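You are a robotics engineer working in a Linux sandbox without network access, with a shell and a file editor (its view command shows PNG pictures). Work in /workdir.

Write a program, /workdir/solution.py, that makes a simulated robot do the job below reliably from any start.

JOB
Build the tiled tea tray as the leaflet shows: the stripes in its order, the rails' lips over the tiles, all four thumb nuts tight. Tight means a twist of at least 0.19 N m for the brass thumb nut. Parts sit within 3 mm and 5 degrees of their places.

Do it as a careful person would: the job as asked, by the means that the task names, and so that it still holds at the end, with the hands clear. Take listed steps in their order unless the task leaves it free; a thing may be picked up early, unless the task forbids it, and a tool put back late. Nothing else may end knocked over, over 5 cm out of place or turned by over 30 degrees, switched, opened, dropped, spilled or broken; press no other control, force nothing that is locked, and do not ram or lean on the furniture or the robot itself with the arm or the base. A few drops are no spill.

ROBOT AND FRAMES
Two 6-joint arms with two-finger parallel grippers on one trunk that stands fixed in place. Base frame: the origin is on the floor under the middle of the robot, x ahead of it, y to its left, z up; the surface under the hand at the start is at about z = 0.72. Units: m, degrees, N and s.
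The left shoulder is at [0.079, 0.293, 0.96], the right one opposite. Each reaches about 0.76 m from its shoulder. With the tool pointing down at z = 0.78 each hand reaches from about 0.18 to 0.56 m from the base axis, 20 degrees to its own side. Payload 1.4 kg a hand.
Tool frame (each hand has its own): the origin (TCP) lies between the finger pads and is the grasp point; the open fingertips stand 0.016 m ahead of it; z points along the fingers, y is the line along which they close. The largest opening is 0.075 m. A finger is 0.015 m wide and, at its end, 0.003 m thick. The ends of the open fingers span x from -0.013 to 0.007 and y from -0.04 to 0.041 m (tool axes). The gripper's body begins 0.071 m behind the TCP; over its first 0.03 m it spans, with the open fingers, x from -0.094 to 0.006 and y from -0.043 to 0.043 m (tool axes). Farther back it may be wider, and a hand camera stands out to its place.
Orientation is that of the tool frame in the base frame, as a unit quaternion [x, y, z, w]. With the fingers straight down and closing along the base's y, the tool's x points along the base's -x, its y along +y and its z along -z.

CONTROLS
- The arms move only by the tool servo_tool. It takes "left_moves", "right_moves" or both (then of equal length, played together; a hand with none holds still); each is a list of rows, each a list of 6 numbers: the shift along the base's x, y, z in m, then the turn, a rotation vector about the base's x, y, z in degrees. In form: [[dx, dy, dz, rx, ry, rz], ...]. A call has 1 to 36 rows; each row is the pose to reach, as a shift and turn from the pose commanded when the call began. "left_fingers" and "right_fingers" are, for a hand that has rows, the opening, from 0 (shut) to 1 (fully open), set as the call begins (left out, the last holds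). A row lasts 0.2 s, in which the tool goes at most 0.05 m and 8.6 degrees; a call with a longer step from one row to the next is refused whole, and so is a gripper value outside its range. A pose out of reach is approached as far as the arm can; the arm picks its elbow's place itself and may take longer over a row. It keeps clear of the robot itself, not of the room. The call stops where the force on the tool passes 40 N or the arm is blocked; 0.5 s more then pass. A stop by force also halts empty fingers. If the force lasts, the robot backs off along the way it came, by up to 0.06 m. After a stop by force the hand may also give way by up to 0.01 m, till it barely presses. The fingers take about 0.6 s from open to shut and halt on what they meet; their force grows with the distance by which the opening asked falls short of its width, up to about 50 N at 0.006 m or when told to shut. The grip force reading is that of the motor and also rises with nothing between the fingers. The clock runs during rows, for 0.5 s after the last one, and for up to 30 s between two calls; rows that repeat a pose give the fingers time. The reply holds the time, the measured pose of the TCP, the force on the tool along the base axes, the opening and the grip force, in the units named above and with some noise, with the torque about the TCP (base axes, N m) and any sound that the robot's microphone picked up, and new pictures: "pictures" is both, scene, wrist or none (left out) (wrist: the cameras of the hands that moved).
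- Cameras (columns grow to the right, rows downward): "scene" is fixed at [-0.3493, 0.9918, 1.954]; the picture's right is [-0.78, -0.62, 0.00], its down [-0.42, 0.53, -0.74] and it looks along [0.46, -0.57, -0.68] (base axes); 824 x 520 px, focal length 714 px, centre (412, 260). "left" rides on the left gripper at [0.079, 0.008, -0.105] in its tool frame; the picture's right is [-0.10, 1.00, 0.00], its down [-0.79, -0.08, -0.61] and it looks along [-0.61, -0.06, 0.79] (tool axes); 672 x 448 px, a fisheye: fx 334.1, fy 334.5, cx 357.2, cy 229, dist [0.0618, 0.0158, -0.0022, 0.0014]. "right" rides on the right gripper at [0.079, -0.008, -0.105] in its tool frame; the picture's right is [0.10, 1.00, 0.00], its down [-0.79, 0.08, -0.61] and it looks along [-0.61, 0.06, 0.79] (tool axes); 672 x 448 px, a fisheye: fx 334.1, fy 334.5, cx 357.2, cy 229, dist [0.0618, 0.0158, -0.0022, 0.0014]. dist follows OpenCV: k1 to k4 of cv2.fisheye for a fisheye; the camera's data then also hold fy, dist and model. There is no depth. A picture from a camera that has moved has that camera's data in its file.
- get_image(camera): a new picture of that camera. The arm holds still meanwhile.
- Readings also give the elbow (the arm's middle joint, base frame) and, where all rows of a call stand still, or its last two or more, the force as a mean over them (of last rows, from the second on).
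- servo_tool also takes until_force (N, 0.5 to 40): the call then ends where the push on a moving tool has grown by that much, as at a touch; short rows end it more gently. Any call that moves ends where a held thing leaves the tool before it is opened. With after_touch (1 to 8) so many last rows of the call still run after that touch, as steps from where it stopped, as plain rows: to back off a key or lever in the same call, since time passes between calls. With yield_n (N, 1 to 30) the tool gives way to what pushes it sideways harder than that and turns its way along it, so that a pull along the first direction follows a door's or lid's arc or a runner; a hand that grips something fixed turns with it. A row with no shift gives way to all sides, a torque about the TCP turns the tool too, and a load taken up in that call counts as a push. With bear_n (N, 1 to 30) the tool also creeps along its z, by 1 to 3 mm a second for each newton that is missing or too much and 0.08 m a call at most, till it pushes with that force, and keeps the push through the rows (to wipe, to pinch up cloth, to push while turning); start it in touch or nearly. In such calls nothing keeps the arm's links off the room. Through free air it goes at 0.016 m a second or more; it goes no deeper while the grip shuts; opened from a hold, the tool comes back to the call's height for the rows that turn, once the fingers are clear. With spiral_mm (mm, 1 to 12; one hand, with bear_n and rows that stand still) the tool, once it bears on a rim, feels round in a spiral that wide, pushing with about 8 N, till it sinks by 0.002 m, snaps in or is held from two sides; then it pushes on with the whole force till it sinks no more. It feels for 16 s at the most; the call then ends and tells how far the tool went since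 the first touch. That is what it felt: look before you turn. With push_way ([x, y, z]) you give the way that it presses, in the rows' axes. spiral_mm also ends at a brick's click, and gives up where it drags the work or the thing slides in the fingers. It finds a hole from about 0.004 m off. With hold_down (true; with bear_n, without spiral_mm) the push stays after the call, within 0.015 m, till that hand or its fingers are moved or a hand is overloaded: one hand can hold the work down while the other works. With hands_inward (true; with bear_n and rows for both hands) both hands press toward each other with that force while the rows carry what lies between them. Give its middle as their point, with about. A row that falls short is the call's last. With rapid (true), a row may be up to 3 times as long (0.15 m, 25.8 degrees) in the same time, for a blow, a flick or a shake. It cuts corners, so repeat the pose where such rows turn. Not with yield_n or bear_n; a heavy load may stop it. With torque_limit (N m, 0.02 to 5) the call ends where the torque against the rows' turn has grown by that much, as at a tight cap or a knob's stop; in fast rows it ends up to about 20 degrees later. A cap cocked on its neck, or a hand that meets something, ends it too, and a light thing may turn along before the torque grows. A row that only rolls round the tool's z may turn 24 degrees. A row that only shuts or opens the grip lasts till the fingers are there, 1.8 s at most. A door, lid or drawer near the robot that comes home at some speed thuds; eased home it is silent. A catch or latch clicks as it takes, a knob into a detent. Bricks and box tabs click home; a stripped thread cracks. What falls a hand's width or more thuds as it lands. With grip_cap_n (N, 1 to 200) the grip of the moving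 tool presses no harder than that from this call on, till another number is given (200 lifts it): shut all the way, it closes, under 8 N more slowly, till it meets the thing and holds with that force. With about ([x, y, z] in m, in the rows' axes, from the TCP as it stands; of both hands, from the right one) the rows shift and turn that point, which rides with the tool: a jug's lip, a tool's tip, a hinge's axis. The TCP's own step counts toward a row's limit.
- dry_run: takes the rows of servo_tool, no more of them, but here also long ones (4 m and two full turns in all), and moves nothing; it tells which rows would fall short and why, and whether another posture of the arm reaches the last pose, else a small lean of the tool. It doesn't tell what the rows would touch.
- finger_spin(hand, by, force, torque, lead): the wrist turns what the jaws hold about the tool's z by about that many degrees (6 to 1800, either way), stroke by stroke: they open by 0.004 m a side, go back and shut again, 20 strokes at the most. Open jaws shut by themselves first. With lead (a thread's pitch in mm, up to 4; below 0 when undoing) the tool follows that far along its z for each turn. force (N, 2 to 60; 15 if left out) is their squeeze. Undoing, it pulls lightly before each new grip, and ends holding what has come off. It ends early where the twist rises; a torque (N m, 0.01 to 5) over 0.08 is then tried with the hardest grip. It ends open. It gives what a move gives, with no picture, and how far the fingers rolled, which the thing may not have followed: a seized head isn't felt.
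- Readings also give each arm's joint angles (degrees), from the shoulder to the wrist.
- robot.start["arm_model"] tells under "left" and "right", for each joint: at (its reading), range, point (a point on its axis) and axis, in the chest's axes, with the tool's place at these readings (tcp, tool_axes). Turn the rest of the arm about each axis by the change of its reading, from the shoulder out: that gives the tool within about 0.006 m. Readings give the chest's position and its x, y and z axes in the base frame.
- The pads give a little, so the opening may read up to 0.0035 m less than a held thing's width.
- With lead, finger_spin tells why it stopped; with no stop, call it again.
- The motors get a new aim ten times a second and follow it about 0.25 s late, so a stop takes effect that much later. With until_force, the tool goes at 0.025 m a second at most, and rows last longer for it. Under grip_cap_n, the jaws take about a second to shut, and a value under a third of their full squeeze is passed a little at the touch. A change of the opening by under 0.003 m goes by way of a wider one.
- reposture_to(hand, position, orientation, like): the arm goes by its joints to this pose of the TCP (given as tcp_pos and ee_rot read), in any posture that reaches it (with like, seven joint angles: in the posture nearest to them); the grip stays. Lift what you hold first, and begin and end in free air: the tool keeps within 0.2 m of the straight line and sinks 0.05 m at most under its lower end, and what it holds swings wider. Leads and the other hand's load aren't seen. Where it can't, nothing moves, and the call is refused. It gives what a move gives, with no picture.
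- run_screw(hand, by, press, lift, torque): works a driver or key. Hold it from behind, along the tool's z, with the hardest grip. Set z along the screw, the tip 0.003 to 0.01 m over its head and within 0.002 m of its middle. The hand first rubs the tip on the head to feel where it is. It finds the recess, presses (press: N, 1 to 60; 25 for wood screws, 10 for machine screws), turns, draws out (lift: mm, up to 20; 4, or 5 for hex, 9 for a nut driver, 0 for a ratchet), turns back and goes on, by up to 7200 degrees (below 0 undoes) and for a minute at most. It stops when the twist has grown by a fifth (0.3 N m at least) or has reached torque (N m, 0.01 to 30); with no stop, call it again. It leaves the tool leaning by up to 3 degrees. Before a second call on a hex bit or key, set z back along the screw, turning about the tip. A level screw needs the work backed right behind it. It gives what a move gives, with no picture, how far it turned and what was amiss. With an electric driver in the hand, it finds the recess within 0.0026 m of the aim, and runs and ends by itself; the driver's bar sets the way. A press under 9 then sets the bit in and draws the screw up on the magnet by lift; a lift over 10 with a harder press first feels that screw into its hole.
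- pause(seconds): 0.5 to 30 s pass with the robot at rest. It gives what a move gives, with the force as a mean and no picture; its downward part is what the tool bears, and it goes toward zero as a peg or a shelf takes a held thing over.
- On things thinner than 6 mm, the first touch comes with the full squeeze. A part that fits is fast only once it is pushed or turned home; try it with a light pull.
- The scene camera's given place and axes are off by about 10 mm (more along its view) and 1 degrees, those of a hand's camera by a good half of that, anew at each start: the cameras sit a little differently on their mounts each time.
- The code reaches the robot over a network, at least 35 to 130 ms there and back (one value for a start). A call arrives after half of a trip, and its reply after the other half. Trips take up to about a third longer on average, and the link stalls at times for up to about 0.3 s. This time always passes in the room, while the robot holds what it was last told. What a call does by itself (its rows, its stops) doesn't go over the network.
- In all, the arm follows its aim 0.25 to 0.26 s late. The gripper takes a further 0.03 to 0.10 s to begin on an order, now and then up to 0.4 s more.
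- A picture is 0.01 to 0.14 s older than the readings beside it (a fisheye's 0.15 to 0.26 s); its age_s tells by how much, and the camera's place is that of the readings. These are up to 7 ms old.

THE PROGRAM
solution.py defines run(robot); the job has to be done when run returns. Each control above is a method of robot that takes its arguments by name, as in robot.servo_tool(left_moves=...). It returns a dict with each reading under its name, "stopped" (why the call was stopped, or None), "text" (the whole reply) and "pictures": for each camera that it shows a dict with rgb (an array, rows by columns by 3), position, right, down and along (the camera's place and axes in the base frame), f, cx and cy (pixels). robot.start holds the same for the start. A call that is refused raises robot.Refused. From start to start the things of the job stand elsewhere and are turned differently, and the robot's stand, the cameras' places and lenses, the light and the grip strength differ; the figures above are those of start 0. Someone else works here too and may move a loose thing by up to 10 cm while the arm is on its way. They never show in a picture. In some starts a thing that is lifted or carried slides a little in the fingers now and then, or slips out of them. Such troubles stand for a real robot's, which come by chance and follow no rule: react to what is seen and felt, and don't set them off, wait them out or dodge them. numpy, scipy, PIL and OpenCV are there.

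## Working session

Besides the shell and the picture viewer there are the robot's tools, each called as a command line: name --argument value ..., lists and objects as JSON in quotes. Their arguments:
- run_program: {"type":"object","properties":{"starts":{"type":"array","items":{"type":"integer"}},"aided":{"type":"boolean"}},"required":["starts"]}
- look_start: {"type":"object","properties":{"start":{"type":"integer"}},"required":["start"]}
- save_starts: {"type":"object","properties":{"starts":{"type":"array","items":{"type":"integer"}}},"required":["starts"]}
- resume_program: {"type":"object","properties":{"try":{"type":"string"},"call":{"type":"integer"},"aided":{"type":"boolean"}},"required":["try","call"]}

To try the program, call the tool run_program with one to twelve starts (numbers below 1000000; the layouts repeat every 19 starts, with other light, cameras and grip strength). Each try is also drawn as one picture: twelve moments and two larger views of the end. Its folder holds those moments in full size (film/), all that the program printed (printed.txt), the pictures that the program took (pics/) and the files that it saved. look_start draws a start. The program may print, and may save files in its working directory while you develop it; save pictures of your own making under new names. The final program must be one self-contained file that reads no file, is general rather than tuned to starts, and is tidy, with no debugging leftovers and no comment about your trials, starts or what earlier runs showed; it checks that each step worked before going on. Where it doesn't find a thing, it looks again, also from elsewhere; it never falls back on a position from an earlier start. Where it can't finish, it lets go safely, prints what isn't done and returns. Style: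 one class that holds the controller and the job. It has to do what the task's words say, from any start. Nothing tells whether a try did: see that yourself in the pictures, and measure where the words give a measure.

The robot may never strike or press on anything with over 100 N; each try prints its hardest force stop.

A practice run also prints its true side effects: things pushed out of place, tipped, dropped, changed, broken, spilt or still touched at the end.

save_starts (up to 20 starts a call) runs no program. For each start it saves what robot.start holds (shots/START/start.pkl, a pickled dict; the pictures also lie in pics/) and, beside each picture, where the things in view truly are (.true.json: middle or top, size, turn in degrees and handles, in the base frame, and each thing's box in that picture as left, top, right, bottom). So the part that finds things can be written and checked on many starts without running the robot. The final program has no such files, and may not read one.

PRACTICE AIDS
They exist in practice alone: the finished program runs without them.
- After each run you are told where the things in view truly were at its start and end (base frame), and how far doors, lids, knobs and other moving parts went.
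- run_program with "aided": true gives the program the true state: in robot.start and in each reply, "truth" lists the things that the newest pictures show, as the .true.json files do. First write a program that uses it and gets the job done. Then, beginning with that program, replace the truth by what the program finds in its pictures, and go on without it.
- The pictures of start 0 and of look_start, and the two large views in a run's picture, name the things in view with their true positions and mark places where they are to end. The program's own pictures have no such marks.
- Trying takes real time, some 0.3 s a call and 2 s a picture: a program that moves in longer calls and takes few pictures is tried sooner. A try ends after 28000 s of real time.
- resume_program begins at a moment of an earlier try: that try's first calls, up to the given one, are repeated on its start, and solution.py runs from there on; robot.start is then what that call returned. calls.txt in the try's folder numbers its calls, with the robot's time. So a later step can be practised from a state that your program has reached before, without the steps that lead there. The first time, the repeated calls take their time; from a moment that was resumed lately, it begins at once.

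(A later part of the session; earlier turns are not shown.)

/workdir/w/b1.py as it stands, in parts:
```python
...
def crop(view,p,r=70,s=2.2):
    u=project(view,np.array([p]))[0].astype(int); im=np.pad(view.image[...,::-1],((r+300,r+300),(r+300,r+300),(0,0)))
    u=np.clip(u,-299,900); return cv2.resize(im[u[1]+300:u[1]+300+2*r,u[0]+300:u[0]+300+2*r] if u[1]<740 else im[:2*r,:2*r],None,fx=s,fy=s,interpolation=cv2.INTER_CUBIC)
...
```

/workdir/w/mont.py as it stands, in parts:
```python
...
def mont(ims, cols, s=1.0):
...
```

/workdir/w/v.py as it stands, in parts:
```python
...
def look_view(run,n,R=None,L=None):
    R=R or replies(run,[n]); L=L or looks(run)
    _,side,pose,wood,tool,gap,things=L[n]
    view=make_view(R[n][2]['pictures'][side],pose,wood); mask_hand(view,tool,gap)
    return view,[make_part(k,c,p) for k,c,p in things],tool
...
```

```bash
cd /workdir; cat src/f_controller.py src/z_dev.py
```

```text
ATTEMPTS, MOST_STROKES = 10, 36
TIGHT, TWIST_MARGIN = 0.19, 0.11  # N m; the margin is for the joints' friction in the reading


class TrayBuilder:
    """The controller of both arms, and the job.  A step that goes wrong raises RuntimeError."""

    def __init__(self, robot):
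        self.robot, self.arms, self.workers = robot, {}, []
        self.board, self.parts, self.mats, self.clutter = None, [], [], []
        self.lost, self.ghosts = None, []  # what is to be found again; parts as they were wrongly thought to lie
        for side, way in zip(SIDES, (1, -1)):
            picture = robot.start['pictures'][side]
            arm = Record(side=side, way=way, foot=rigid((0.06, 0.3 * way, robot.start['chest position'][2])),
                         errors=np.zeros(len(ARM_ERRORS)), fix=np.eye(4), sure_fix=np.eye(4),
                         wood=wood_colour(picture), held=None, grip=None, parked=False)
            self.take_readings(arm, robot.start)
            arm.command, arm.mount = arm.read, inverse(arm.read) @ camera_pose(picture)
            self.arms[side] = arm

    # ------------------------------------------------------------ moving

    def take_readings(self, arm, reply):
        arm.read = quaternion_pose(reply[f'{arm.side}_tcp_pos'], reply[f'{arm.side}_ee_rot'])
        arm.gap, arm.force = reply[f'{arm.side}_finger_gap'], np.array(reply[f'{arm.side}_force'])

    def tool(self, arm):
        """Where the tool truly is."""
        return arm.fix @ true_tool(arm.foot, arm.errors, arm.read)

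    def reading_for(self, arm, tool):
        return arm.foot @ forward(joints_for(arm.foot, arm.errors, inverse(arm.fix) @ tool)[0])

    def read_point(self, arm, point):
        """Where a point near the tool is, in the terms of the arm's readings."""
        return apply(arm.read @ inverse(self.tool(arm)), point)

    def postures(self, arm, tools):
        """The joints for these tool poses, as read and as they act: an arm whose wrist is truly
        pitched inward reaches less far, as if its elbow were straighter."""
        read, true = joints_for(arm.foot, arm.errors, tools)
        true[..., 2] -= np.clip(3 * (arm.errors[3] - DEG), 0, 9 * DEG)
        return read, true

    def room(self, arm, tools):
        """How far, as an angle, the arm stays from its limits at these tool poses."""
        read, true = self.postures(arm, tools)
        return np.min([joint_room(read), joint_room(true), (stand_room(arm.foot, arm.foot @ forward(read)) - 0.003) / 0.07], 0)

    def stretch(self, arm, tools):
        """By how much the elbow is straighter than is easy at these tool poses."""
        return np.maximum(ELBOW_EASY - np.minimum(*self.postures(arm, tools))[..., 2], 0)

    def servo(self, arm, commands, gap=None, picture=False, may_stop=False, **options):
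        """Plays commanded poses, in as many calls as they need."""
        if gap is not None:
            options[f'{arm.side}_fingers'] = float(np.clip(gap / 0.075, 0, 1))
        while commands:
            steps = [difference(pose, arm.command) for pose in commands[:36]]
            count = next((i for i, step in enumerate(steps) if norm(step[3:]) > 172 * DEG), len(steps))
            options[f'{arm.side}_moves'] = [(step / np.repeat([1, DEG], 3)).tolist() for step in steps[:count]]
            if picture and count == len(commands):
                options['pictures'] = 'wrist'
            reply = self.robot.servo_tool(**options)
            self.take_readings(arm, reply)
            arm.command, commands = commands[count - 1], commands[count:]
            lag = difference(arm.read, arm.command)
            if reply['stopped'] or 'out of reach' in reply['text'] and (norm(lag[:3]) > 0.012 or norm(lag[3:]) > 4 * DEG):
                arm.command = arm.read
            if arm.held:
                arm.held.pose = self.tool(arm) @ arm.grip
            dbg_servo(self, arm, reply)  #dbg
            if reply['stopped']:
                if may_stop:
                    break
                raise RuntimeError(f'the {arm.side} hand was stopped')
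        return reply

    def move(self, arm, *goals, pace=1.0, rest=1, **options):
        """Takes the tool through true poses, resting so many rows at the last, and wherever it must settle."""
        commands, to_foot = [arm.command], inverse(arm.foot)
        before = self.stretch(arm, true_tool(arm.foot, arm.errors, arm.command))
        for goal in goals:
            if self.room(arm, inverse(arm.fix) @ goal) < -6 * DEG:
                raise RuntimeError(f'a place is out of the {arm.side} hand\'s reach')
            rows = path_between(to_foot @ commands[-1], to_foot @ self.reading_for(arm, goal), pace)
            stretch = self.stretch(arm, inverse(arm.fix) @ goal)
            settling, before = int(np.clip(2 * (stretch - before), 0, stretch) / DEG), stretch
            commands += [arm.foot @ row for row in rows + rows[-1:] * (1 + settling)]
        arm.parked = arm.parked and not goals
        commands = commands[1:-1] + commands[-1:] * rest
        return self.servo(arm, commands, **options)

    def correct(self, arm, goal, **options):
        """Adds to the command most of what the tool still lacks of the goal, against the joints' friction."""
        step = 0.8 * difference(goal, self.tool(arm))
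        step /= max(1, norm(step[:3]) / 0.02, norm(step[3:]) / (4 * DEG))
        return self.servo(arm, [nudged(arm.command, step)] * 2, **options)

    def safe_height(self, arm):
        """The height of the TCP at which the hand and its load pass over everything."""
        tops = [apply(thing.pose, thing.boxes[:, 1])[:, 2].max() for thing in self.things() if thing is not arm.held]
        return max(tops, default=TABLE + 0.1) + TIP + (0.028 if arm.held else 0.02)

    def lifted(self, arm, pose, height):
        """The pose raised to that height, and drawn in so far that the arm is no more stretched than before."""
        allowed = self.stretch(arm, inverse(arm.fix) @ pose) + 2 * DEG
        pose = raised(pose, max(height - pose[2, 3], 0))
        inward = unit(np.r_[arm.foot[:2, 3] - pose[:2, 3], 0])
        options = np.array([rigid(inward * distance) @ pose for distance in np.arange(0, 0.15, 0.001)])
        tools = inverse(arm.fix) @ options
        return options[np.argmax((self.room(arm, tools) > -2 * DEG) & (self.stretch(arm, tools) < allowed))]

    def travel(self, arm, goal, **options):
        """Goes up, across and down to the goal, with the other arm out of the way.  An unusual lag
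        there is allowed for from then on."""
        for other in self.arms.values():
            if other is not arm:
                self.park(other)
        here, height = self.tool(arm), self.safe_height(arm)
        if norm(difference(goal, here)[:2]) > 0.08:
            arm.fix = np.eye(4)
            here = self.tool(arm)
        above = self.lifted(arm, goal, height + self.stretch(arm, goal) * MM / DEG)
        reply = self.move(arm, self.lifted(arm, here, height), above, goal, **options)
        lag, usual = difference(arm.read, arm.command), np.repeat([1.5 * MM, 0.4 * DEG], 3)
        arm.command = nudged(arm.command, 0.8 * (lag - np.clip(lag, -usual, usual)))
        return reply

    def park(self, arm):
        if not arm.parked:
            azimuth, height = arm.way * 42 * DEG, TABLE + 0.23
            place = arm.foot[:3, 3] + 0.27 * about(2, azimuth)[:3, 0]
            here = self.tool(arm)
            self.move(arm, self.lifted(arm, here, self.safe_height(arm)),
                      tool_pose((*(arm.foot[:2, 3] + (0.27, 0)), height), 0, 10 * DEG),
                      tool_pose((*place[:2], height), azimuth, 10 * DEG))
            arm.parked = True

    def distance(self, arm, pose):
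        return norm(pose[:2, 3] - arm.foot[:2, 3])

    def nearest_arm(self, pose):
        return min(self.workers, key=lambda arm: self.distance(arm, pose))

    def remoteness(self, part):
        return self.distance(self.nearest_arm(part.pose), part.pose)

    def things(self):
        return [self.board, *self.parts] if self.board else []

    # ------------------------------------------------------------ surveying

    def viewpoint(self, arm, target, yaw, tilt, distance):
        """A tool pose from which the camera sees the target, turned by yaw from the arm's heading."""
        outward = unit(np.r_[target[:2] - arm.foot[:2, 3], 0])
        for back in np.r_[np.arange(0, 0.3, 0.01), -np.arange(0, 0.3, 0.01)]:
            pose = tool_pose((0, 0, 0), np.arctan2(outward[1], outward[0]) + yaw, tilt)
            sight = pose[:3, :3] @ (-np.sin(17 * DEG), 0, np.cos(17 * DEG))
            pose[:3, 3] = target - distance * sight - pose[:3, :3] @ arm.mount[:3, 3] - back * outward
            pose[2, 3] = max(pose[2, 3], self.safe_height(arm) + 0.02)
            margin = 3 * DEG if arm.errors.any() else 9 * DEG
            if (self.room(arm, pose) > margin and self.postures(arm, pose)[1][2] > ELBOW_EASY + margin
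                    and self.distance(arm, pose) > 0.17):
                return pose
        return None

    def view_of(self, arm, reply):
        tool = self.tool(arm)
        view = make_view(reply['pictures'][arm.side], tool @ arm.mount, arm.wood)
        mask_hand(view, tool, arm.gap)
        return view

    def sight_board(self):
        """Finds the board roughly: in the first pictures, else in new ones from other places."""
        pictures = self.robot.start['pictures']
        views = [make_view(pictures['scene'], camera_pose(pictures['scene']), wood_colour(pictures['scene']))]
        views += [self.view_of(arm, self.robot.start) for arm in self.arms.values()]
        for side, y in (('right', -0.1), ('left', 0.1), ('right', -0.4), ('left', 0.4), (None, None)):
            pose = find_board(views, flat_pose(0.42, 0, 0, 0), (0.33, 0.75))
            if pose is not None:
                self.board = make_part('board', pose=pose)
                return
            if side:
                arm = self.arms[side]
                goal = self.viewpoint(arm, np.array([0.42, y, TABLE]), 0, 10 * DEG, 0.34)
                views = [self.view_of(arm, self.travel(arm, goal, rest=3, picture=True))]
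        raise RuntimeError('the board is not to be seen')

    def photograph(self, arm, targets, gap):
        """Pictures of (place on the board's plane, yaw, tilt, distance), each with its readings."""
        shots = []
        for place, yaw, tilt, distance in targets:
            goal = self.viewpoint(arm, apply(self.board.pose, (*place, 0)), yaw * DEG, tilt * DEG, distance)
            if goal is not None:
                reply = self.travel(arm, goal, rest=3, gap=gap, picture=True)
                shots.append(Record(arm=arm, read=arm.read, gap=arm.gap, weight=None,
                                    picture=reply['pictures'][arm.side]))
        return shots

    def develop(self, shot):
        arm = shot.arm
        tool = true_tool(arm.foot, arm.errors, shot.read)
        view = make_view(shot.picture, tool @ arm.mount, arm.wood)
        mask_hand(view, tool, shot.gap)
        return view

    def calibrate(self, arm, sightings):
        """Measures where the arm's camera sits and how its readings err, on pictures of the board."""
        shots = self.photograph(arm, [((0, 0), arm.way * yaw, tilt, distance) for yaw, tilt, distance in (
            (0, 10, 0.34), (50, 15, 0.31), (90, 8, 0.28), (20, 32, 0.31), (-10, 3, 0.25), (-45, 12, 0.29),
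            (-85, 25, 0.29))], 0.075)
        arm.wood = np.median([wood_colour(shot.picture) for shot in shots], 0)
        mean = dict(shots[0].picture, rgb=np.mean([shot.picture['rgb'] for shot in shots], 0, np.float32))
        arm.mount, share = fit_mount(make_view(mean, arm.mount, arm.wood), np.mean([shot.gap for shot in shots]))
        dbg('mount', arm.side, share)  #dbg
        for spread in (1.0, 0.3, 1.5):
            self.sight(shots, sightings, spread)
        return sum(shot.weight is not None for shot in shots) >= 4 and share > 0.5

    def sight(self, shots, sightings, spread):
        """Adds those shots to the sightings in which the board can be made out."""
        for shot in shots:
            if shot.weight is None:
                view = self.develop(shot)
                weight, clear = lock_on_board(view, self.board, spread * freedom_of(25, 25, 25, 4, 4, 4))
                dbg('lock', shot.arm.side, clear)  #dbg
                if clear > 0.6:
                    shot.on_board, shot.weight = inverse(self.board.pose) @ view.pose, weight
                    sightings.append(shot)
                    self.fit_errors(sightings)

    def fit_errors(self, sightings):
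        """Fits both arms' errors and the board's place to the cameras' poses as seen on the board."""
        size, origin = len(ARM_ERRORS), self.board.pose
        scatter = np.diag(np.repeat([0.6 * MM, 0.15 * DEG], 3) ** 2)

        def board_at(x):
            return nudged(origin, np.r_[x[-3:-1], 0, 0, 0, x[-1]])

        def misfit(x, shot):
            errors = x[:size] if shot.arm.side == 'left' else x[size:-3]
            return difference(board_at(x) @ shot.on_board, true_tool(shot.arm.foot, errors, shot.read) @ shot.arm.mount)

        x = np.r_[self.arms['left'].errors, self.arms['right'].errors, 0, 0, 0]
        spread = np.r_[ARM_ERRORS, ARM_ERRORS, 0.05, 0.05, 0.2]
        for shot in sightings:
            if len(sightings) < 4 or not hasattr(shot, 'slopes'):
                base = misfit(x, shot)
                shot.slopes = np.array([base - misfit(x + step, shot) for step in 1e-5 * np.eye(len(x))]).T / 1e-5
        for _ in range(3):
            information, pull = np.diag(spread ** -2), -x / spread ** 2
            for shot in sightings:
                weight, off = np.linalg.inv(np.linalg.inv(shot.weight) + scatter), misfit(x, shot)
                weight /= np.sqrt(1 + off @ weight @ off / 25)
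                information += shot.slopes.T @ weight @ shot.slopes
                pull += shot.slopes.T @ weight @ off
            x = x + np.linalg.solve(information, pull)
        self.arms['left'].errors, self.arms['right'].errors, self.board.pose = x[:size], x[size:-3], board_at(x)
        dbg_fit(np.array([misfit(x, shot) for shot in sightings]))  #dbg

    def survey(self):
        """Calibrates the arms on the board, then finds the mats and the kit's parts around it."""
        self.sight_board()
        self.workers = [arm for arm in self.arms.values() if self.distance(arm, self.board.pose) < 0.68]
        sightings, shots = [], []
        for arm in reversed(self.workers):
            if not self.calibrate(arm, sightings) and not self.calibrate(arm, sightings):
                raise RuntimeError(f'the {arm.side} camera does not make out the board')
            for side in (-arm.way,) if len(self.workers) > 1 else (1, -1):
                shots += self.photograph(arm, [((side * u, v), side * yaw, 12, 0.29) for u, v, yaw in (
                    (0.10, 0.22, -25), (0.30, 0.20, 30), (0.40, 0.08, -30), (0.36, -0.06, 20), (0.27, -0.08, -20),
                    (0.22, -0.02, 50))], 0)
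        dbg_save(self, 'shots', sightings, shots)  #dbg
        self.take_stock(sightings, shots)

    def take_stock(self, sightings, shots):
        """Finds the mats and the parts in the survey's pictures.  The first finds serve to align the
        views, doubtful parts are then found anew, and the calibration is refined."""
        board, everything = self.board, sightings + shots
        self.sight(shots, sightings, 0.3)
        views = [self.develop(shot) for shot in everything]
        for shot, view in zip(everything, views):
            if shot.weight is not None:
                view.pose = board.pose @ shot.on_board
        for index in range(3):
            plan = plan_view(views, board.pose @ rigid((0, 0.11, 0)), (0.64, 0.31))
            self.mats = find_mats(plan)
            for part in self.parts:
                part.merit = clearness(best_views(views, part.pose[:3, 3]), part, [])
            self.parts = [part for part in self.parts if part.merit > 0.68]
            self.parts += find_parts(views, plan, self.missing(), self.things(), self.mats)
            if index < 2:
                weights = align_views(views, board, self.parts)
            dbg('stock', len(self.parts), 'missing', self.missing())  #dbg
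        self.clutter, to_board = find_clutter(plan, board, self.things() + self.mats), inverse(board.pose)
        for shot, view, weight in zip(everything, views, weights):
            shot.on_board, shot.weight = to_board @ view.pose, weight
        self.fit_errors(everything)
        for thing in self.parts + self.mats + self.clutter:
            thing.pose = board.pose @ to_board @ thing.pose
        for part in self.parts:
            settle_part(part, self.others(part))
        return views, plan  #dbg

    def missing(self):
        names = list(KIT)
        for part in self.parts:
            names.remove((part.kind, part.colour))
        return names


# ---- development harness
import pickle as _pk, time as _tm, os as _os, traceback as _tb
np.set_printoptions(suppress=True, precision=1, linewidth=200)
_S = Record(calls=0, t=0.0, log=None, live=False, truth=None, wall=_tm.time())
RESUME = None
MAIN = None


def _fmt(a):
    if isinstance(a, (float, np.floating)): return '%.2f' % a
    if isinstance(a, np.ndarray) and a.dtype.kind == 'f': return '[' + ' '.join('%.1f' % v for v in a.ravel()) + ']'
    return str(a)


def dbg(*a):
    line = '%4d %6.1f ' % (_S.calls, _S.t) + ' '.join(_fmt(x) for x in a)
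    if _S.live: _S.log.write(line + '\n'); _S.log.flush()
    elif _S.log: print(line)


def mmdeg(step): return np.asarray(step) / np.repeat([MM, DEG], 3)
def name_of(p): return p.kind + '-' + p.colour if getattr(p, 'colour', None) else p.kind
def where(p): return np.r_[p[:3, 3] * 1000, yaw_of(p) / DEG]


def dbg_servo(self, arm, reply):
    dbg('   .', arm.side[0], where(arm.read @ DOWN), 'lag', mmdeg(difference(arm.read, arm.command)), 'F', arm.force, 'Mz %.2f' % reply[arm.side + '_moment'][2], 'G %.0f' % reply[arm.side + '_finger_force'], 'gap %.1f' % (arm.gap * 1000),
        reply['stopped'] or '', 'OOR' if 'out of reach' in reply['text'] else '', 'PIC' if reply.get('pictures') else '',
        [l for l in reply['text'].split('\n') if 'sound' in l.lower() or 'hear' in l.lower()] or '')


def dbg_plan(part, plan):
    g = plan.grip @ DOWN
    dbg('PLAN', name_of(part), where(part.pose), plan.arm.side, 'cost', plan.cost, 'off', plan.grip[0, 3] / MM, 'rot', cv2.Rodrigues(g[:3, :3])[0].ravel() / DEG,
        'spot', None if plan.spot is None else where(plan.spot))


def _carry_on(self, indices):
    for index in indices:
        name, *step = self.steps()[index]
        dbg('STEP', index, name); dbg_save(self, 'step%d' % index)
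        m = self.persist(*step)
        if m: raise m
TrayBuilder.carry_on = _carry_on


def dbg_look(self, arm, view, old, focus, near, share, firm):
    tool = self.tool(arm); raw = true_tool(arm.foot, arm.errors, arm.read)
    msg = ['firm' if firm else 'look', mmdeg(difference(tool, old)), 'fix', mmdeg(difference(tool, raw)), 'share', share]
    if focus: msg += ['focus', focus.merit, where(focus.pose), 'tilt', np.arccos(min(focus.pose[2, 2], 1)) / DEG]
    if arm.held:
        g = inverse(arm.grip)
        msg += ['held', arm.held.merit, g[:3, 3] / MM, cv2.Rodrigues((g @ about(2, np.pi * (g[0, 0] > 0)) @ DOWN)[:3, :3])[0].ravel() / DEG]
    dbg(*msg)
    if _S.live:
        with open('looks.pkl', 'ab') as f:
            _pk.dump((_S.calls, arm.side, view.pose, arm.wood, tool, arm.gap, [(t.kind, t.colour, t.pose) for t in self.things()]), f)


def dbg_fit(m): dbg('fit rms', len(m), np.sqrt((mmdeg(m) ** 2).mean(0)) * 10, '(x0.1)')


def dbg_save(self, name, *extra):
    if _S.live:
        _os.makedirs('st', exist_ok=True)
        state = {k: v for k, v in vars(self).items() if k != 'robot'}
        _pk.dump((_S.calls, state, extra), open('st/%04d_%s.pkl' % (_S.calls, name), 'wb'))


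class _Spy:
    def __init__(self, robot):
        self.r, self.start, self.Refused = robot, robot.start, robot.Refused
        self.f = open('replies.pkl', 'wb')
        self.keep('start', {}, robot.start)

    def keep(self, name, k, r):
        slim = dict(r)
        slim['pictures'] = {c: dict(p, rgb=cv2.imencode('.png', np.asarray(p['rgb']), [cv2.IMWRITE_PNG_COMPRESSION, 1])[1]) for c, p in (r.get('pictures') or {}).items()}
        _pk.dump((_S.calls, name, k, slim), self.f); self.f.flush()
        _S.t = r.get('t', _S.t)
        if r.get('truth'): _S.truth = r['truth']

    def __getattr__(self, name):
        def call(**k):
            r = getattr(self.r, name)(**k)
            _S.calls += 1
            self.keep(name, k, r)
            return r
        return call


def run(robot):
    _S.live, _S.log, _S.wall = True, open('log.txt', 'w'), _tm.time()
    cv2.setNumThreads(1)
    if RESUME:
        _S.calls, state, _ = _pk.load(open(RESUME, 'rb'))
        b = TrayBuilder.__new__(TrayBuilder)
        vars(b).update(state)
        b.robot = _Spy(robot)
    else:
        b = TrayBuilder(_Spy(robot))
    try:
        (MAIN or TrayBuilder.build)(b)
    except Exception:
        dbg(_tb.format_exc()); print(_tb.format_exc()[-600:])
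    dbg_save(b, 'end')
    print('calls', _S.calls, 't', _S.t, 'wall', round(_tm.time() - _S.wall), 'cpu', round(_tm.process_time()))
```

```bash
cd /workdir; grep -n "^def " src/c_vision.py src/d_arm.py | cut -c1-170; awk '/^def hidden/,/^def find_edges/' src/c_vision.py; awk '/^def support/,/^def register/' src/c_vision.py; cat w/c5.py w/b1.py
```

```text
src/c_vision.py:11:def camera_pose(picture):
src/c_vision.py:15:def make_view(picture, pose, wood):
src/c_vision.py:24:def to_pixels(view, local):
src/c_vision.py:35:def project(view, points):
src/c_vision.py:39:def sample(image, pixels, nearest=False):
src/c_vision.py:46:def balanced(view, rgb):
src/c_vision.py:51:def log_colour(rgb):
src/c_vision.py:56:def likeness(colour, wanted, spread=(0.7, 0.07, 0.2)):
src/c_vision.py:62:def mask_hand(view, tool, gap):
src/c_vision.py:78:def mask_part(view, part):
src/c_vision.py:89:def hidden(points, eye, parts):
src/c_vision.py:100:def visible_outline(view, part, others):
src/c_vision.py:136:def find_edges(view, edge, reach):
src/c_vision.py:163:def measure(view, part, others, reach):
src/c_vision.py:171:def response(edge, pivot):
src/c_vision.py:176:def agreement(edge, width, shift=0.0):
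src/c_vision.py:183:def best_guess(score, size, count=300, rounds=5):
src/c_vision.py:194:def search_step(edges, pivot, freedom, reach):
src/c_vision.py:210:def movable(thing, freedom, pivot=None, expected=None):
src/c_vision.py:216:def polish(views, parts, free, others=(), widths=(1.6, 1.1, 0.9)):
src/c_vision.py:244:def freedom_of(*deviations, axes=np.eye(3)):
src/c_vision.py:250:def support(views, part, others=(), width=1.3):
src/c_vision.py:260:def register(view, anchors, others, freedom, pivot, reach):
src/c_vision.py:275:def wood_colour(picture):
src/c_vision.py:284:def ground_grid(low, high, z, step):
src/c_vision.py:289:def walnut_in(colour):
src/c_vision.py:293:def lock_on_board(view, board, freedom):
src/c_vision.py:328:def finger_outline(gap):
src/c_vision.py:347:def fit_mount(view, gap):
src/d_arm.py:16:def about(axis, angle):
src/d_arm.py:25:def tool_pose(position, yaw=0.0, tilt=0.0, lean=0.0):
src/d_arm.py:30:def forward(joints):
src/d_arm.py:38:def backward(pose):
src/d_arm.py:54:def joint_offsets(errors, joints):
src/d_arm.py:65:def true_tool(foot, errors, read):
src/d_arm.py:72:def joints_for(foot, errors, tool):
src/d_arm.py:79:def joint_room(joints):
src/d_arm.py:84:def stand_room(foot, read):
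src/d_arm.py:91:def path_between(start, goal, pace):
def hidden(points, eye, parts):
    """Which of the points lie behind a part's box, as seen from the eye."""
    frames = np.array([inverse(part.pose) for part in parts for _ in part.boxes])
    boxes = np.concatenate([part.boxes for part in parts])
    start = points @ frames[:, :3, :3].transpose(0, 2, 1) + frames[:, None, :3, 3]
    ray = (frames[:, :3, :3] @ eye + frames[:, :3, 3])[:, None] - start + 1e-9
    low, high = (boxes[:, :1] + 3e-4 - start) / ray, (boxes[:, 1:] - 3e-4 - start) / ray
    enter, leave = np.minimum(low, high).max(-1), np.maximum(low, high).min(-1)
    return ((leave > np.maximum(enter, 0)) & (enter < 1)).any(0)


def visible_outline(view, part, others):
    """The samples of a part's edges that the view shows, in the base frame."""
    rows, eye = part.outline, apply(inverse(part.pose), view.pose[:3, 3])
    top, out, drop = rows[:, :3], rows[:, 3:6], rows[:, 6:7]
    along = np.cross(UP, out)
    across = eye - top - ((eye - top) * along).sum(1)[:, None] * along
    wall = np.maximum(view.focal[0] * drop[:, 0] * (unit(across) * out).sum(1) / norm(eye - top), 0)
    thin, wide = wall < 3, wall >= 3
    points = [top - 0.4 * drop * UP * (thin & (wall > 0))[:, None], (top - drop * UP)[wide]]
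    tangents, inward = [along, along[wide]], [-out, np.tile(UP, (wide.sum(), 1))]
    noise = [np.where(thin, 0.4 + 0.3 * wall, 0.5), np.full(wide.sum(), 0.9)]
    colours, groups = [rows[:, 7:10], rows[wide, 7:10]], [rows[:, 10], np.full(wide.sum(), -1)]
    if part.kind == 'board':
        for stud in STUDS:
            sight = np.r_[eye[:2] - stud, 0]
            if norm(sight) > 0.3 * (eye[2] - STUD_TOP):
                side = np.repeat([[1], [-1]], 7, 0) * unit(np.cross(UP, sight))
                heights = np.tile(np.linspace(FRAME_TOP + 0.004, STUD_TOP - 0.004, 7), 2)
                points.append(np.r_[stud, 0] + heights[:, None] * UP + STUD_RADIUS * side)
                tangents.append(np.tile(UP, (14, 1)))
                inward.append(-side)
                noise.append(np.full(14, 0.5))
                colours.append(np.tile(COLOURS['brass'], (14, 1)))
                groups.append(np.full(14, 4))
    points, turn = apply(part.pose, np.vstack(points)), part.pose[:3, :3].T
    inward, groups = np.vstack(inward) @ turn, np.concatenate(groups)
    keep = sample(view.clear, project(view, points), True) > 0
    if keep.any():
        close = [other for other in others if norm(other.pose[:3, 3] - part.pose[:3, 3])
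                 < (other.size[0] + part.size[0]) / 2 + 4 * other.boxes[..., 2].max()]
        keep[keep] = ~hidden((points - MM * inward * (groups == 4)[:, None])[keep], view.pose[:3, 3], [part, *close])
    return Record(points=points[keep], tangents=np.vstack(tangents)[keep] @ turn,
                  inward=inward[keep], noise=np.concatenate(noise)[keep],
                  colours=np.vstack(colours)[keep], groups=groups[keep])


def find_edges(view, edge, reach):
def support(views, part, others=(), width=1.3):
    """How well each group of a part's edges is seen where it is expected: {group: (share, count)}."""
    edges = [edge for edge in (measure(view, part, others, 3) for view in views) if edge]
    if not edges:
        return {}
    weight = np.concatenate([agreement(edge, width * edge.noise[:, None] / 0.45)[0] for edge in edges])
    groups = np.concatenate([edge.groups for edge in edges])
    return {int(g): (weight[groups == g].mean(), int((groups == g).sum())) for g in np.unique(groups) if g >= 0}


def register(view, anchors, others, freedom, pivot, reach):
from c3 import *
def show(p): return '%s %s'%(np.round(apply(p.pose,NUT_MIDDLE*UP)*1000,1),ang(p.pose[:3,2]))
import lib
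b,views,plan=cached('015_start98')
for calls,p in (((517,518),(.2915,-.316,.72)),((519,),(.2915,-.316,.72)),((525,526),(.2915,-.316,.72)),((527,),(.2915,-.316,.72)),((535,),(.395,.043,.74)),((538,),(.395,.043,.74)),((541,542),(.395,.043,.74))):
    V=[look_view('015_start98',n) for n in calls]; t=time.time(); nut=make_part('nut',pose=flat_pose(*p,0))
    m=fit_loose([v[0] for v in V],nut,b.mats+[q for q in V[0][1] if q.kind!='nut'],[]); print(calls,'%.2f'%m,show(nut),'%.1fs'%(time.time()-t))
for run in ('015_start100','015_start101','015_start105','015_start98'):
    mats=state(states(run,'step2')[0])[0].mats; out=[]
    for l in open(rundir(run)+'/log.txt'):
        if 'PLAN nut' in l:
            n=int(l.split()[0]); p=np.array([float(x) for x in l.split('[')[1].split(']')[0].split()[:3]])/1000
            view,parts,tool=look_view(run,n); nut=make_part('nut',pose=flat_pose(*p,0)); t=time.time()
            m=fit_loose([view],nut,mats+[q for q in parts if q.kind!='nut'],[],2.0,12); out.append('%d %.2f t%.0f %.1fs'%(n,m,np.arccos(min(1,nut.pose[2,2]))/DEG,time.time()-t))
    print(run,' | '.join(out))
from lib import *
def state(run,pat):
    n,st,ex=pickle.load(open(sorted(glob.glob('/workdir/runs/%s/st/*%s*.pkl'%(run,pat)))[0],'rb'))
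    b=TrayBuilder.__new__(TrayBuilder); vars(b).update(st); return b,ex
def crop(view,p,r=70,s=2.2):
    u=project(view,np.array([p]))[0].astype(int); im=np.pad(view.image[...,::-1],((r+300,r+300),(r+300,r+300),(0,0)))
    u=np.clip(u,-299,900); return cv2.resize(im[u[1]+300:u[1]+300+2*r,u[0]+300:u[0]+300+2*r] if u[1]<740 else im[:2*r,:2*r],None,fx=s,fy=s,interpolation=cv2.INTER_CUBIC)
if __name__=='__main__':
    rows=[]
    for run,pats,p in (('015_start97',('0162_scan','0177_scan'),(.614,.097,.725)),('015_start95',('step9',),(.662,.246,.725))):
        ims=[]
        if run.endswith('97'):
            for pat in pats:
                b,(views,place)=state(run,pat); ims+=[crop(v,p,110,1.4) for v in views]
        else:
            b,(sightings,shots)=state(run,'shots')
            views=best_views([b.develop(s) for s in sightings+shots],np.array(p),4); ims=[crop(v,p,110,1.4) for v in views]
        rows.append(np.hstack((ims+[0*ims[0]]*4)[:4]))
    cv2.imwrite('/workdir/w/a.png',np.vstack(rows))
```

```bash
cd /workdir; cat w/v.py | head -50; grep -v "   \. " runs/017_start112/log.txt | awk '$1>=540 && $1<=600' | cut -c1-200 | head -60
```

```text
"python w/v.py run call[:x0,y0,w,h] ... [-s scale] [-n]  -> w/a.png"
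from lib import *
def looks(run):
    out={}; f=open(rundir(run)+'/looks.pkl','rb')
    while True:
        try: r=pickle.load(f); out[r[0]]=r
        except EOFError: return out
def look_view(run,n,R=None,L=None):
    R=R or replies(run,[n]); L=L or looks(run)
    _,side,pose,wood,tool,gap,things=L[n]
    view=make_view(R[n][2]['pictures'][side],pose,wood); mask_hand(view,tool,gap)
    return view,[make_part(k,c,p) for k,c,p in things],tool
if __name__=='__main__':
    a=sys.argv[1:]; scale=1.4; plain='-n' in a; cols=2
    if plain: a.remove('-n')
    if '-s' in a: i=a.index('-s'); scale=float(a[i+1]); del a[i:i+2]
    if '-c' in a: i=a.index('-c'); cols=int(a[i+1]); del a[i:i+2]
    ims=[]; run=None
    for c in a:
        if 'start' in c: run=c; continue
        n=int(c.split(':')[0]); R=replies(run,range(n,n+6)); n=next(k for k in range(n,n+6) if R[k][2]['pictures']); L=looks(run) if os.path.exists(rundir(run)+'/looks.pkl') else {}
        if n in L:
            view,parts,tool=look_view(run,n,R,L); im=draw(view,[] if plain else parts,scale,mask=False,gain=120)
        else: im=cv2.resize(list(R[n][2]['pictures'].values())[0]['rgb'][...,::-1],None,fx=scale,fy=scale,interpolation=cv2.INTER_CUBIC)
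        if ':' in c:
            x,y,w,h=[int(int(v)*scale) for v in c.split(':')[1].split(',')]; im=im[y:y+h,x:x+w]
        im=np.ascontiguousarray(im); cv2.putText(im,str(n),(5,20),0,.7,(255,0,255),2); ims.append(im)
    cv2.imwrite('w/a.png',mont(ims,min(cols,len(ims))))
 541 1617.7 look [0.3 1.0 0.6 -0.0 -0.0 0.0] fix [0.3 1.0 0.6 -0.0 -0.0 0.0] share 0.56 focus 0.61 [430.1 -494.7 720.0 0.0] tilt 0.00
 541 1617.7 PLAN nut [430.1 -494.7 720.0 0.0] right cost 0.00 off 0.00 rot [0.0 0.0 0.0] spot None
 543 1621.1 gripped nut gap 24.20 of 25.60
 545 1624.5 TROUBLE the right hand was stopped
 548 1630.6 look [-0.4 0.3 0.1 0.0 -0.0 -0.0] fix [-0.4 0.3 0.1 0.0 -0.0 -0.0] share 0.79
 549 1634.4 look [-0.1 -0.7 0.2 -0.0 -0.0 -0.0] fix [-0.5 -0.4 0.3 -0.0 -0.0 -0.1] share 0.81
 549 1634.4 scan [450.7 -391.9 720.0] found nut [446.3 -458.4 717.0 0.0] 0.60 missing []
 550 1639.5 look [-0.4 2.4 2.9 0.1 -0.0 0.1] fix [-0.9 2.0 3.2 0.0 -0.1 0.0] share 0.53 focus 0.47 [445.7 -456.9 720.0 0.0] tilt 0.00
 550 1639.5 PLAN nut [445.7 -456.9 720.0 0.0] right cost 0.08 off 0.00 rot [0.0 0.0 0.0] spot None
 554 1644.9 gripped nut gap 24.80 of 25.60
 556 1650.7 look [0.5 -0.6 0.5 0.2 0.2 0.2] fix [0.5 -0.6 0.5 0.2 0.2 0.2] share 0.66 held 0.42 [0.9 -0.9 21.3] [0.0 -0.1 -60.0]
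 557 1653.0 firm [0.8 -1.0 -0.0 -0.0 0.0 -0.2] fix [1.2 -1.5 0.5 0.2 0.2 0.1] share 0.66 held 0.49 [0.2 -1.0 21.4] [0.5 -0.9 -60.0]
 558 1655.5 firm [-0.5 1.0 0.1 -0.1 0.0 0.2] fix [0.7 -0.5 0.6 0.0 0.2 0.3] share 0.65 held 0.47 [0.1 -1.1 21.2] [0.7 -1.3 -60.0]
 558 1655.5 NUT reference -3.22 [-0.1 1.5 -3.2 0.0 1.0 0.2]
 560 1658.7 firm [-0.4 0.6 -0.1 0.0 0.0 -0.2] fix [0.4 0.0 0.5 0.0 0.2 0.1] share 0.66 held 0.52 [-0.2 -1.0 21.2] [2.0 -3.6 -60.0]
 560 1658.7 line_up [-1.0 1.1 -0.2 0.1 2.9 -0.4]
 561 1660.2 firm [-0.4 0.0 -0.5 -0.1 -0.0 0.1] fix [0.0 0.0 0.0 -0.1 0.2 0.2] share 0.67 held 0.53 [0.3 -1.0 21.2] [0.5 -0.8 -60.0]
 561 1660.2 line_up [0.2 0.3 -1.3 0.0 -2.3 0.1]
 562 1663.0 firm [1.5 -1.4 1.5 0.3 -0.1 -0.2] fix [1.5 -1.3 1.6 0.3 0.1 0.0] share 0.67 held 0.52 [0.7 -1.0 21.2] [0.1 -0.1 -60.0]
 562 1663.0 PECK nut aim [0.0 -0.0 0.4] at [-1.1 -1.6 -1.3 0.3 -1.1 0.3] ends [-1.3] [False]
 563 1665.1 firm [-0.7 -0.3 -1.6 -0.2 0.2 -0.0] fix [0.8 -1.6 0.0 0.0 0.3 0.0] share 0.67 held 0.50 [1.0 -0.8 21.2] [-0.1 0.2 -60.0]
 563 1665.1 line_up [-1.6 2.0 -2.8 0.4 -0.3 0.1]
 564 1666.7 firm [0.3 0.4 0.5 0.1 -0.1 -0.1] fix [1.1 -1.3 0.5 0.2 0.2 -0.1] share 0.68 held 0.50 [1.3 -0.9 21.0] [-0.0 0.1 -60.0]
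 564 1666.7 line_up [0.4 -1.4 -0.1 -0.2 -0.1 -0.2]
 565 1668.3 firm [0.1 -0.2 -0.0 -0.0 -0.0 0.1] fix [1.2 -1.5 0.4 0.2 0.2 -0.0] share 0.67 held 0.51 [1.1 -1.0 21.1] [-0.1 0.3 -60.0]
 565 1668.3 line_up [0.2 -0.4 0.8 0.1 -0.0 -0.2]
 566 1671.3 firm [-0.2 0.2 0.0 -0.0 0.0 0.1] fix [1.0 -1.2 0.5 0.1 0.2 0.0] share 0.67 held 0.56 [0.2 -1.1 21.0] [0.5 -0.9 -60.0]
 566 1671.3 PECK nut aim [0.1 0.1 -0.2] at [-0.4 0.6 -6.9 0.3 1.6 -0.3] ends [-6.9] [ True]
 567 1672.8 STROKE right 15 17
 568 1675.6 look [-0.5 0.0 -0.1 -0.0 -0.1 -0.1] fix [0.6 -1.2 0.4 0.1 0.1 -0.1] share 0.67
 568 1675.6 NUT 0.19 [0.0 0.0 6.8]
 568 1675.6 TROUBLE a nut has left its stud
 571 1681.9 look [1.7 -0.9 0.0 0.1 0.4 0.1] fix [1.7 -0.9 0.0 0.1 0.4 0.1] share 0.71
 572 1686.4 look [-1.2 -0.2 0.4 -0.1 -0.2 0.0] fix [0.5 -1.1 0.4 0.0 0.2 0.1] share 0.61
 572 1686.4 scan [388.9 -169.2 720.0] found missing [('nut', None)]
 573 1695.1 look [0.0 0.0 0.0 0.0 0.0 0.0] fix [0.0 0.0 0.0 0.0 0.0 0.0] share None
 574 1698.8 look [-0.0 -0.0 0.0 0.0 0.0 0.0] fix [0.0 -0.0 0.0 0.0 0.0 0.0] share None
 574 1698.8 scan [400.8 -345.8 720.0] found missing [('nut', None)]
 575 1705.4 look [0.0 0.0 0.0 0.0 0.0 0.0] fix [0.0 0.0 0.0 0.0 0.0 0.0] share None
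 576 1709.2 look [0.0 -0.0 -0.0 0.0 0.0 0.0] fix [-0.0 0.0 0.0 0.0 0.0 0.0] share None
 576 1709.2 scan [668.2 -101.2 720.0] found missing [('nut', None)]
 577 1715.3 look [-0.0 0.0 0.0 0.0 0.0 0.0] fix [-0.0 0.0 0.0 0.0 0.0 0.0] share None
 578 1719.3 look [-0.0 0.0 0.0 0.0 0.0 0.0] fix [-0.0 0.0 -0.0 0.0 0.0 0.0] share None
 578 1719.3 scan [678.9 -300.9 720.0] found missing [('nut', None)]
 579 1723.7 look [0.0 -0.2 0.4 -0.0 0.0 0.0] fix [0.0 -0.2 0.4 -0.0 0.0 0.0] share 0.82
 580 1727.5 look [-0.2 -0.6 -0.2 -0.0 -0.0 0.0] fix [-0.1 -0.9 0.2 -0.0 -0.0 0.0] share None
 580 1727.5 scan [526.5 -449.3 720.0] found missing [('nut', None)]
 581 1730.9 look [0.0 0.0 0.0 0.0 0.0 0.0] fix [0.0 0.0 0.0 0.0 0.0 0.0] share None
 582 1734.7 look [0.0 0.0 0.0 0.0 0.0 0.0] fix [0.0 0.0 0.0 0.0 0.0 0.0] share None
 582 1734.7 scan [538.0 -288.4 720.0] found missing [('nut', None)]
 583 1738.8 look [0.5 -0.1 0.3 0.1 0.3 0.3] fix [0.5 -0.1 0.3 0.1 0.3 0.3] share 0.68
 584 1743.2 look [-1.0 -0.4 0.7 -0.3 -0.2 -0.5] fix [-0.5 -0.5 0.9 -0.2 0.1 -0.2] share 0.66
 584 1743.2 scan [397.5 -95.6 720.0] found nut [387.6 -168.4 756.8 0.0] 0.49 missing []
 585 1751.4 look [1.4 0.3 -0.5 0.3 0.1 0.4] fix [0.7 -0.4 0.7 0.1 0.3 0.2] share 0.67 focus 0.53 [392.3 -170.0 762.9 -2.4] tilt 39.91
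 587 1769.6 look [-0.4 -1.4 -0.7 -0.1 0.2 -0.1] fix [-0.4 -1.4 -0.7 -0.1 0.2 -0.1] share 0.71 focus 0.32 [382.6 -164.3 759.0 0.0] tilt 0.00
 587 1769.6 TROUBLE the nut is not where it was
 591 1782.6 look [1.4 -0.3 0.1 0.2 0.3 0.4] fix [1.4 -0.3 0.1 0.2 0.3 0.4] share 0.70
 592 1786.8 look [-1.0 -1.1 0.6 -0.3 -0.2 -0.3] fix [0.5 -1.5 0.6 -0.0 0.2 0.1] share 0.60
 592 1786.8 scan [382.6 -164.3 720.0] found missing [('nut', None)]
 593 1793.7 look [0.0 0.0 0.0 0.0 0.0 0.0] fix [0.0 0.0 0.0 0.0 0.0 0.0] share None
```

```bash
cd /workdir; cat > w/nv.py <<'E'
"python nv.py run call x y z [call x y z ...] : crops round points"
from v import *
from b1 import crop
a=sys.argv[1:]; ims=[]; run=None
while a:
    if 'start' in a[0]: run=a.pop(0); continue
    n=int(a.pop(0)); p=np.array([float(a.pop(0)) for _ in range(3)])/1000
    view,parts,tool=look_view(run,n); im=np.ascontiguousarray(crop(view,p,45,2.6)); cv2.putText(im,str(n),(5,20),0,.6,(255,0,255),2); ims.append(im)
cv2.imwrite('/workdir/w/a.png',mont(ims,min(5,len(ims))))
E
cd w; python nv.py 017_start112 548 446 -458 725 549 446 -458 725 550 446 -458 725 568 388 -169 765 571 388 -169 765 572 388 -169 765 583 388 -169 765 584 388 -169 765 585 388 -169 765 591 388 -169 765; grep -v "   \. " ../runs/017_start111/log.txt | awk '$1>=440 && $1<=470' | cut -c1-180 | grep -E "scan|focus|PLAN|TROUBLE|gripped"
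```

```text
 442 1209.9 look [-0.9 -0.3 0.2 -0.2 -0.0 -0.2] fix [-0.4 -0.4 0.3 -0.1 0.1 -0.1] share 0.76 focus 0.65 [469.1 -266.0 747.0 -0.2] tilt 0.00
 447 1238.2 look [0.9 0.2 0.1 0.3 -0.0 -0.2] fix [0.9 0.2 0.1 0.3 -0.0 -0.2] share 0.46 focus 0.72 [324.8 -492.9 731.7 -35.0] tilt 83.64
 448 1245.4 look [0.9 1.0 -1.4 -0.1 -0.1 0.1] fix [1.8 1.2 -1.3 0.2 -0.1 -0.1] share 0.54 focus 0.74 [340.5 -491.9 724.9 0.6] tilt 34.55
 449 1254.7 look [-1.1 -2.2 1.1 0.0 0.1 -0.1] fix [0.7 -0.9 -0.2 0.2 0.0 -0.2] share 0.46 focus 0.67 [325.8 -486.6 733.6 57.7] tilt 91.47
 450 1261.3 look [-0.0 0.4 -0.7 -0.2 0.0 0.2] fix [0.7 -0.6 -0.9 -0.0 0.0 -0.0] share 0.41 focus 0.70 [339.6 -492.6 724.4 5.6] tilt 31.81
 451 1271.0 look [0.6 0.3 0.5 0.1 -0.0 0.1] fix [1.2 -0.2 -0.4 0.1 0.0 0.1] share 0.47 focus 0.64 [323.7 -491.7 734.4 165.4] tilt 95.72
 452 1278.0 look [0.1 0.9 -0.7 0.0 -0.0 -0.2] fix [1.4 0.7 -1.1 0.1 0.0 -0.1] share 0.68 focus 0.70 [340.2 -492.0 724.9 1.8] tilt 33.94
 453 1288.2 look [-0.7 -0.5 1.2 0.0 -0.0 0.1] fix [0.7 0.2 0.1 0.1 -0.0 -0.0] share 0.46 focus 0.69 [324.5 -491.7 732.9 -157.3] tilt 91.45
 454 1295.3 look [1.0 1.0 -1.2 0.0 -0.0 0.1] fix [1.7 1.2 -1.1 0.2 -0.0 0.0] share 0.65 focus 0.71 [340.4 -492.1 724.9 -4.1] tilt 35.10
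 455 1304.8 look [-1.5 -1.7 1.0 -0.0 0.1 -0.2] fix [0.2 -0.4 -0.1 0.1 0.1 -0.1] share 0.50 focus 0.74 [324.5 -493.7 732.7 -87.9] tilt 91.45
 456 1311.7 look [1.6 1.2 -1.3 0.0 -0.4 0.1] fix [1.9 0.7 -1.4 0.2 -0.3 -0.1] share 0.70 focus 0.77 [340.6 -492.4 724.6 -0.6] tilt 34.46
 456 1311.7 TROUBLE no grip on the nut serves
 459 1323.9 look [-0.2 0.1 -0.2 0.2 0.2 -0.0] fix [-0.2 0.1 -0.2 0.2 0.2 -0.0] share 0.45 focus 0.64 [327.1 -485.0 736.0 58.6] tilt 107.44
 460 1330.2 look [-0.4 -0.2 -0.4 -0.2 -0.1 -0.0] fix [-0.6 -0.0 -0.6 -0.0 0.1 -0.0] share 0.43 focus 0.73 [338.5 -491.6 725.0 5.5] tilt 32.46
 461 1339.5 look [1.4 0.0 0.2 0.0 -0.1 0.1] fix [0.9 -0.0 -0.4 0.0 0.0 0.1] share 0.50 focus 0.66 [324.8 -485.2 734.1 56.0] tilt 92.69
 462 1345.2 look [-0.2 0.0 -0.2 -0.0 0.0 -0.1] fix [0.7 0.1 -0.5 0.0 0.0 0.0] share 0.28 focus 0.69 [340.0 -491.7 725.4 0.8] tilt 33.91
 463 1355.0 look [0.2 0.3 0.7 0.1 0.0 -0.1] fix [0.9 0.3 0.1 0.1 0.1 -0.1] share 0.45 focus 0.70 [326.2 -485.9 735.1 63.0] tilt 101.39
 464 1361.3 look [-2.2 0.7 -0.3 -0.1 -0.0 0.1] fix [-1.3 1.0 -0.2 -0.0 0.1 -0.0] share 0.34 focus 0.71 [337.9 -491.3 725.0 1.7] tilt 32.22
 465 1369.8 look [1.6 -0.5 0.1 0.1 0.1 -0.0] fix [0.3 0.5 -0.1 0.1 0.1 -0.0] share 0.43 focus 0.66 [325.4 -485.4 736.5 68.1] tilt 106.54
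 466 1376.0 look [-1.0 -0.2 -1.0 -0.0 -0.1 0.1] fix [-0.6 0.3 -1.1 0.1 0.0 0.1] share 0.40 focus 0.72 [338.9 -490.4 725.4 -5.0] tilt 34.85
 467 1386.0 look [1.2 0.1 1.1 0.1 0.1 -0.1] fix [0.5 0.4 -0.0 0.1 0.1 -0.1] share 0.51 focus 0.74 [324.2 -487.4 733.7 65.7] tilt 92.26
 468 1391.9 look [0.9 -0.0 -0.7 -0.2 -0.1 0.1] fix [1.4 0.4 -0.7 -0.0 0.0 -0.0] share 0.45 focus 0.70 [340.0 -492.3 724.9 2.3] tilt 33.22
 468 1391.9 TROUBLE no grip on the nut serves
```

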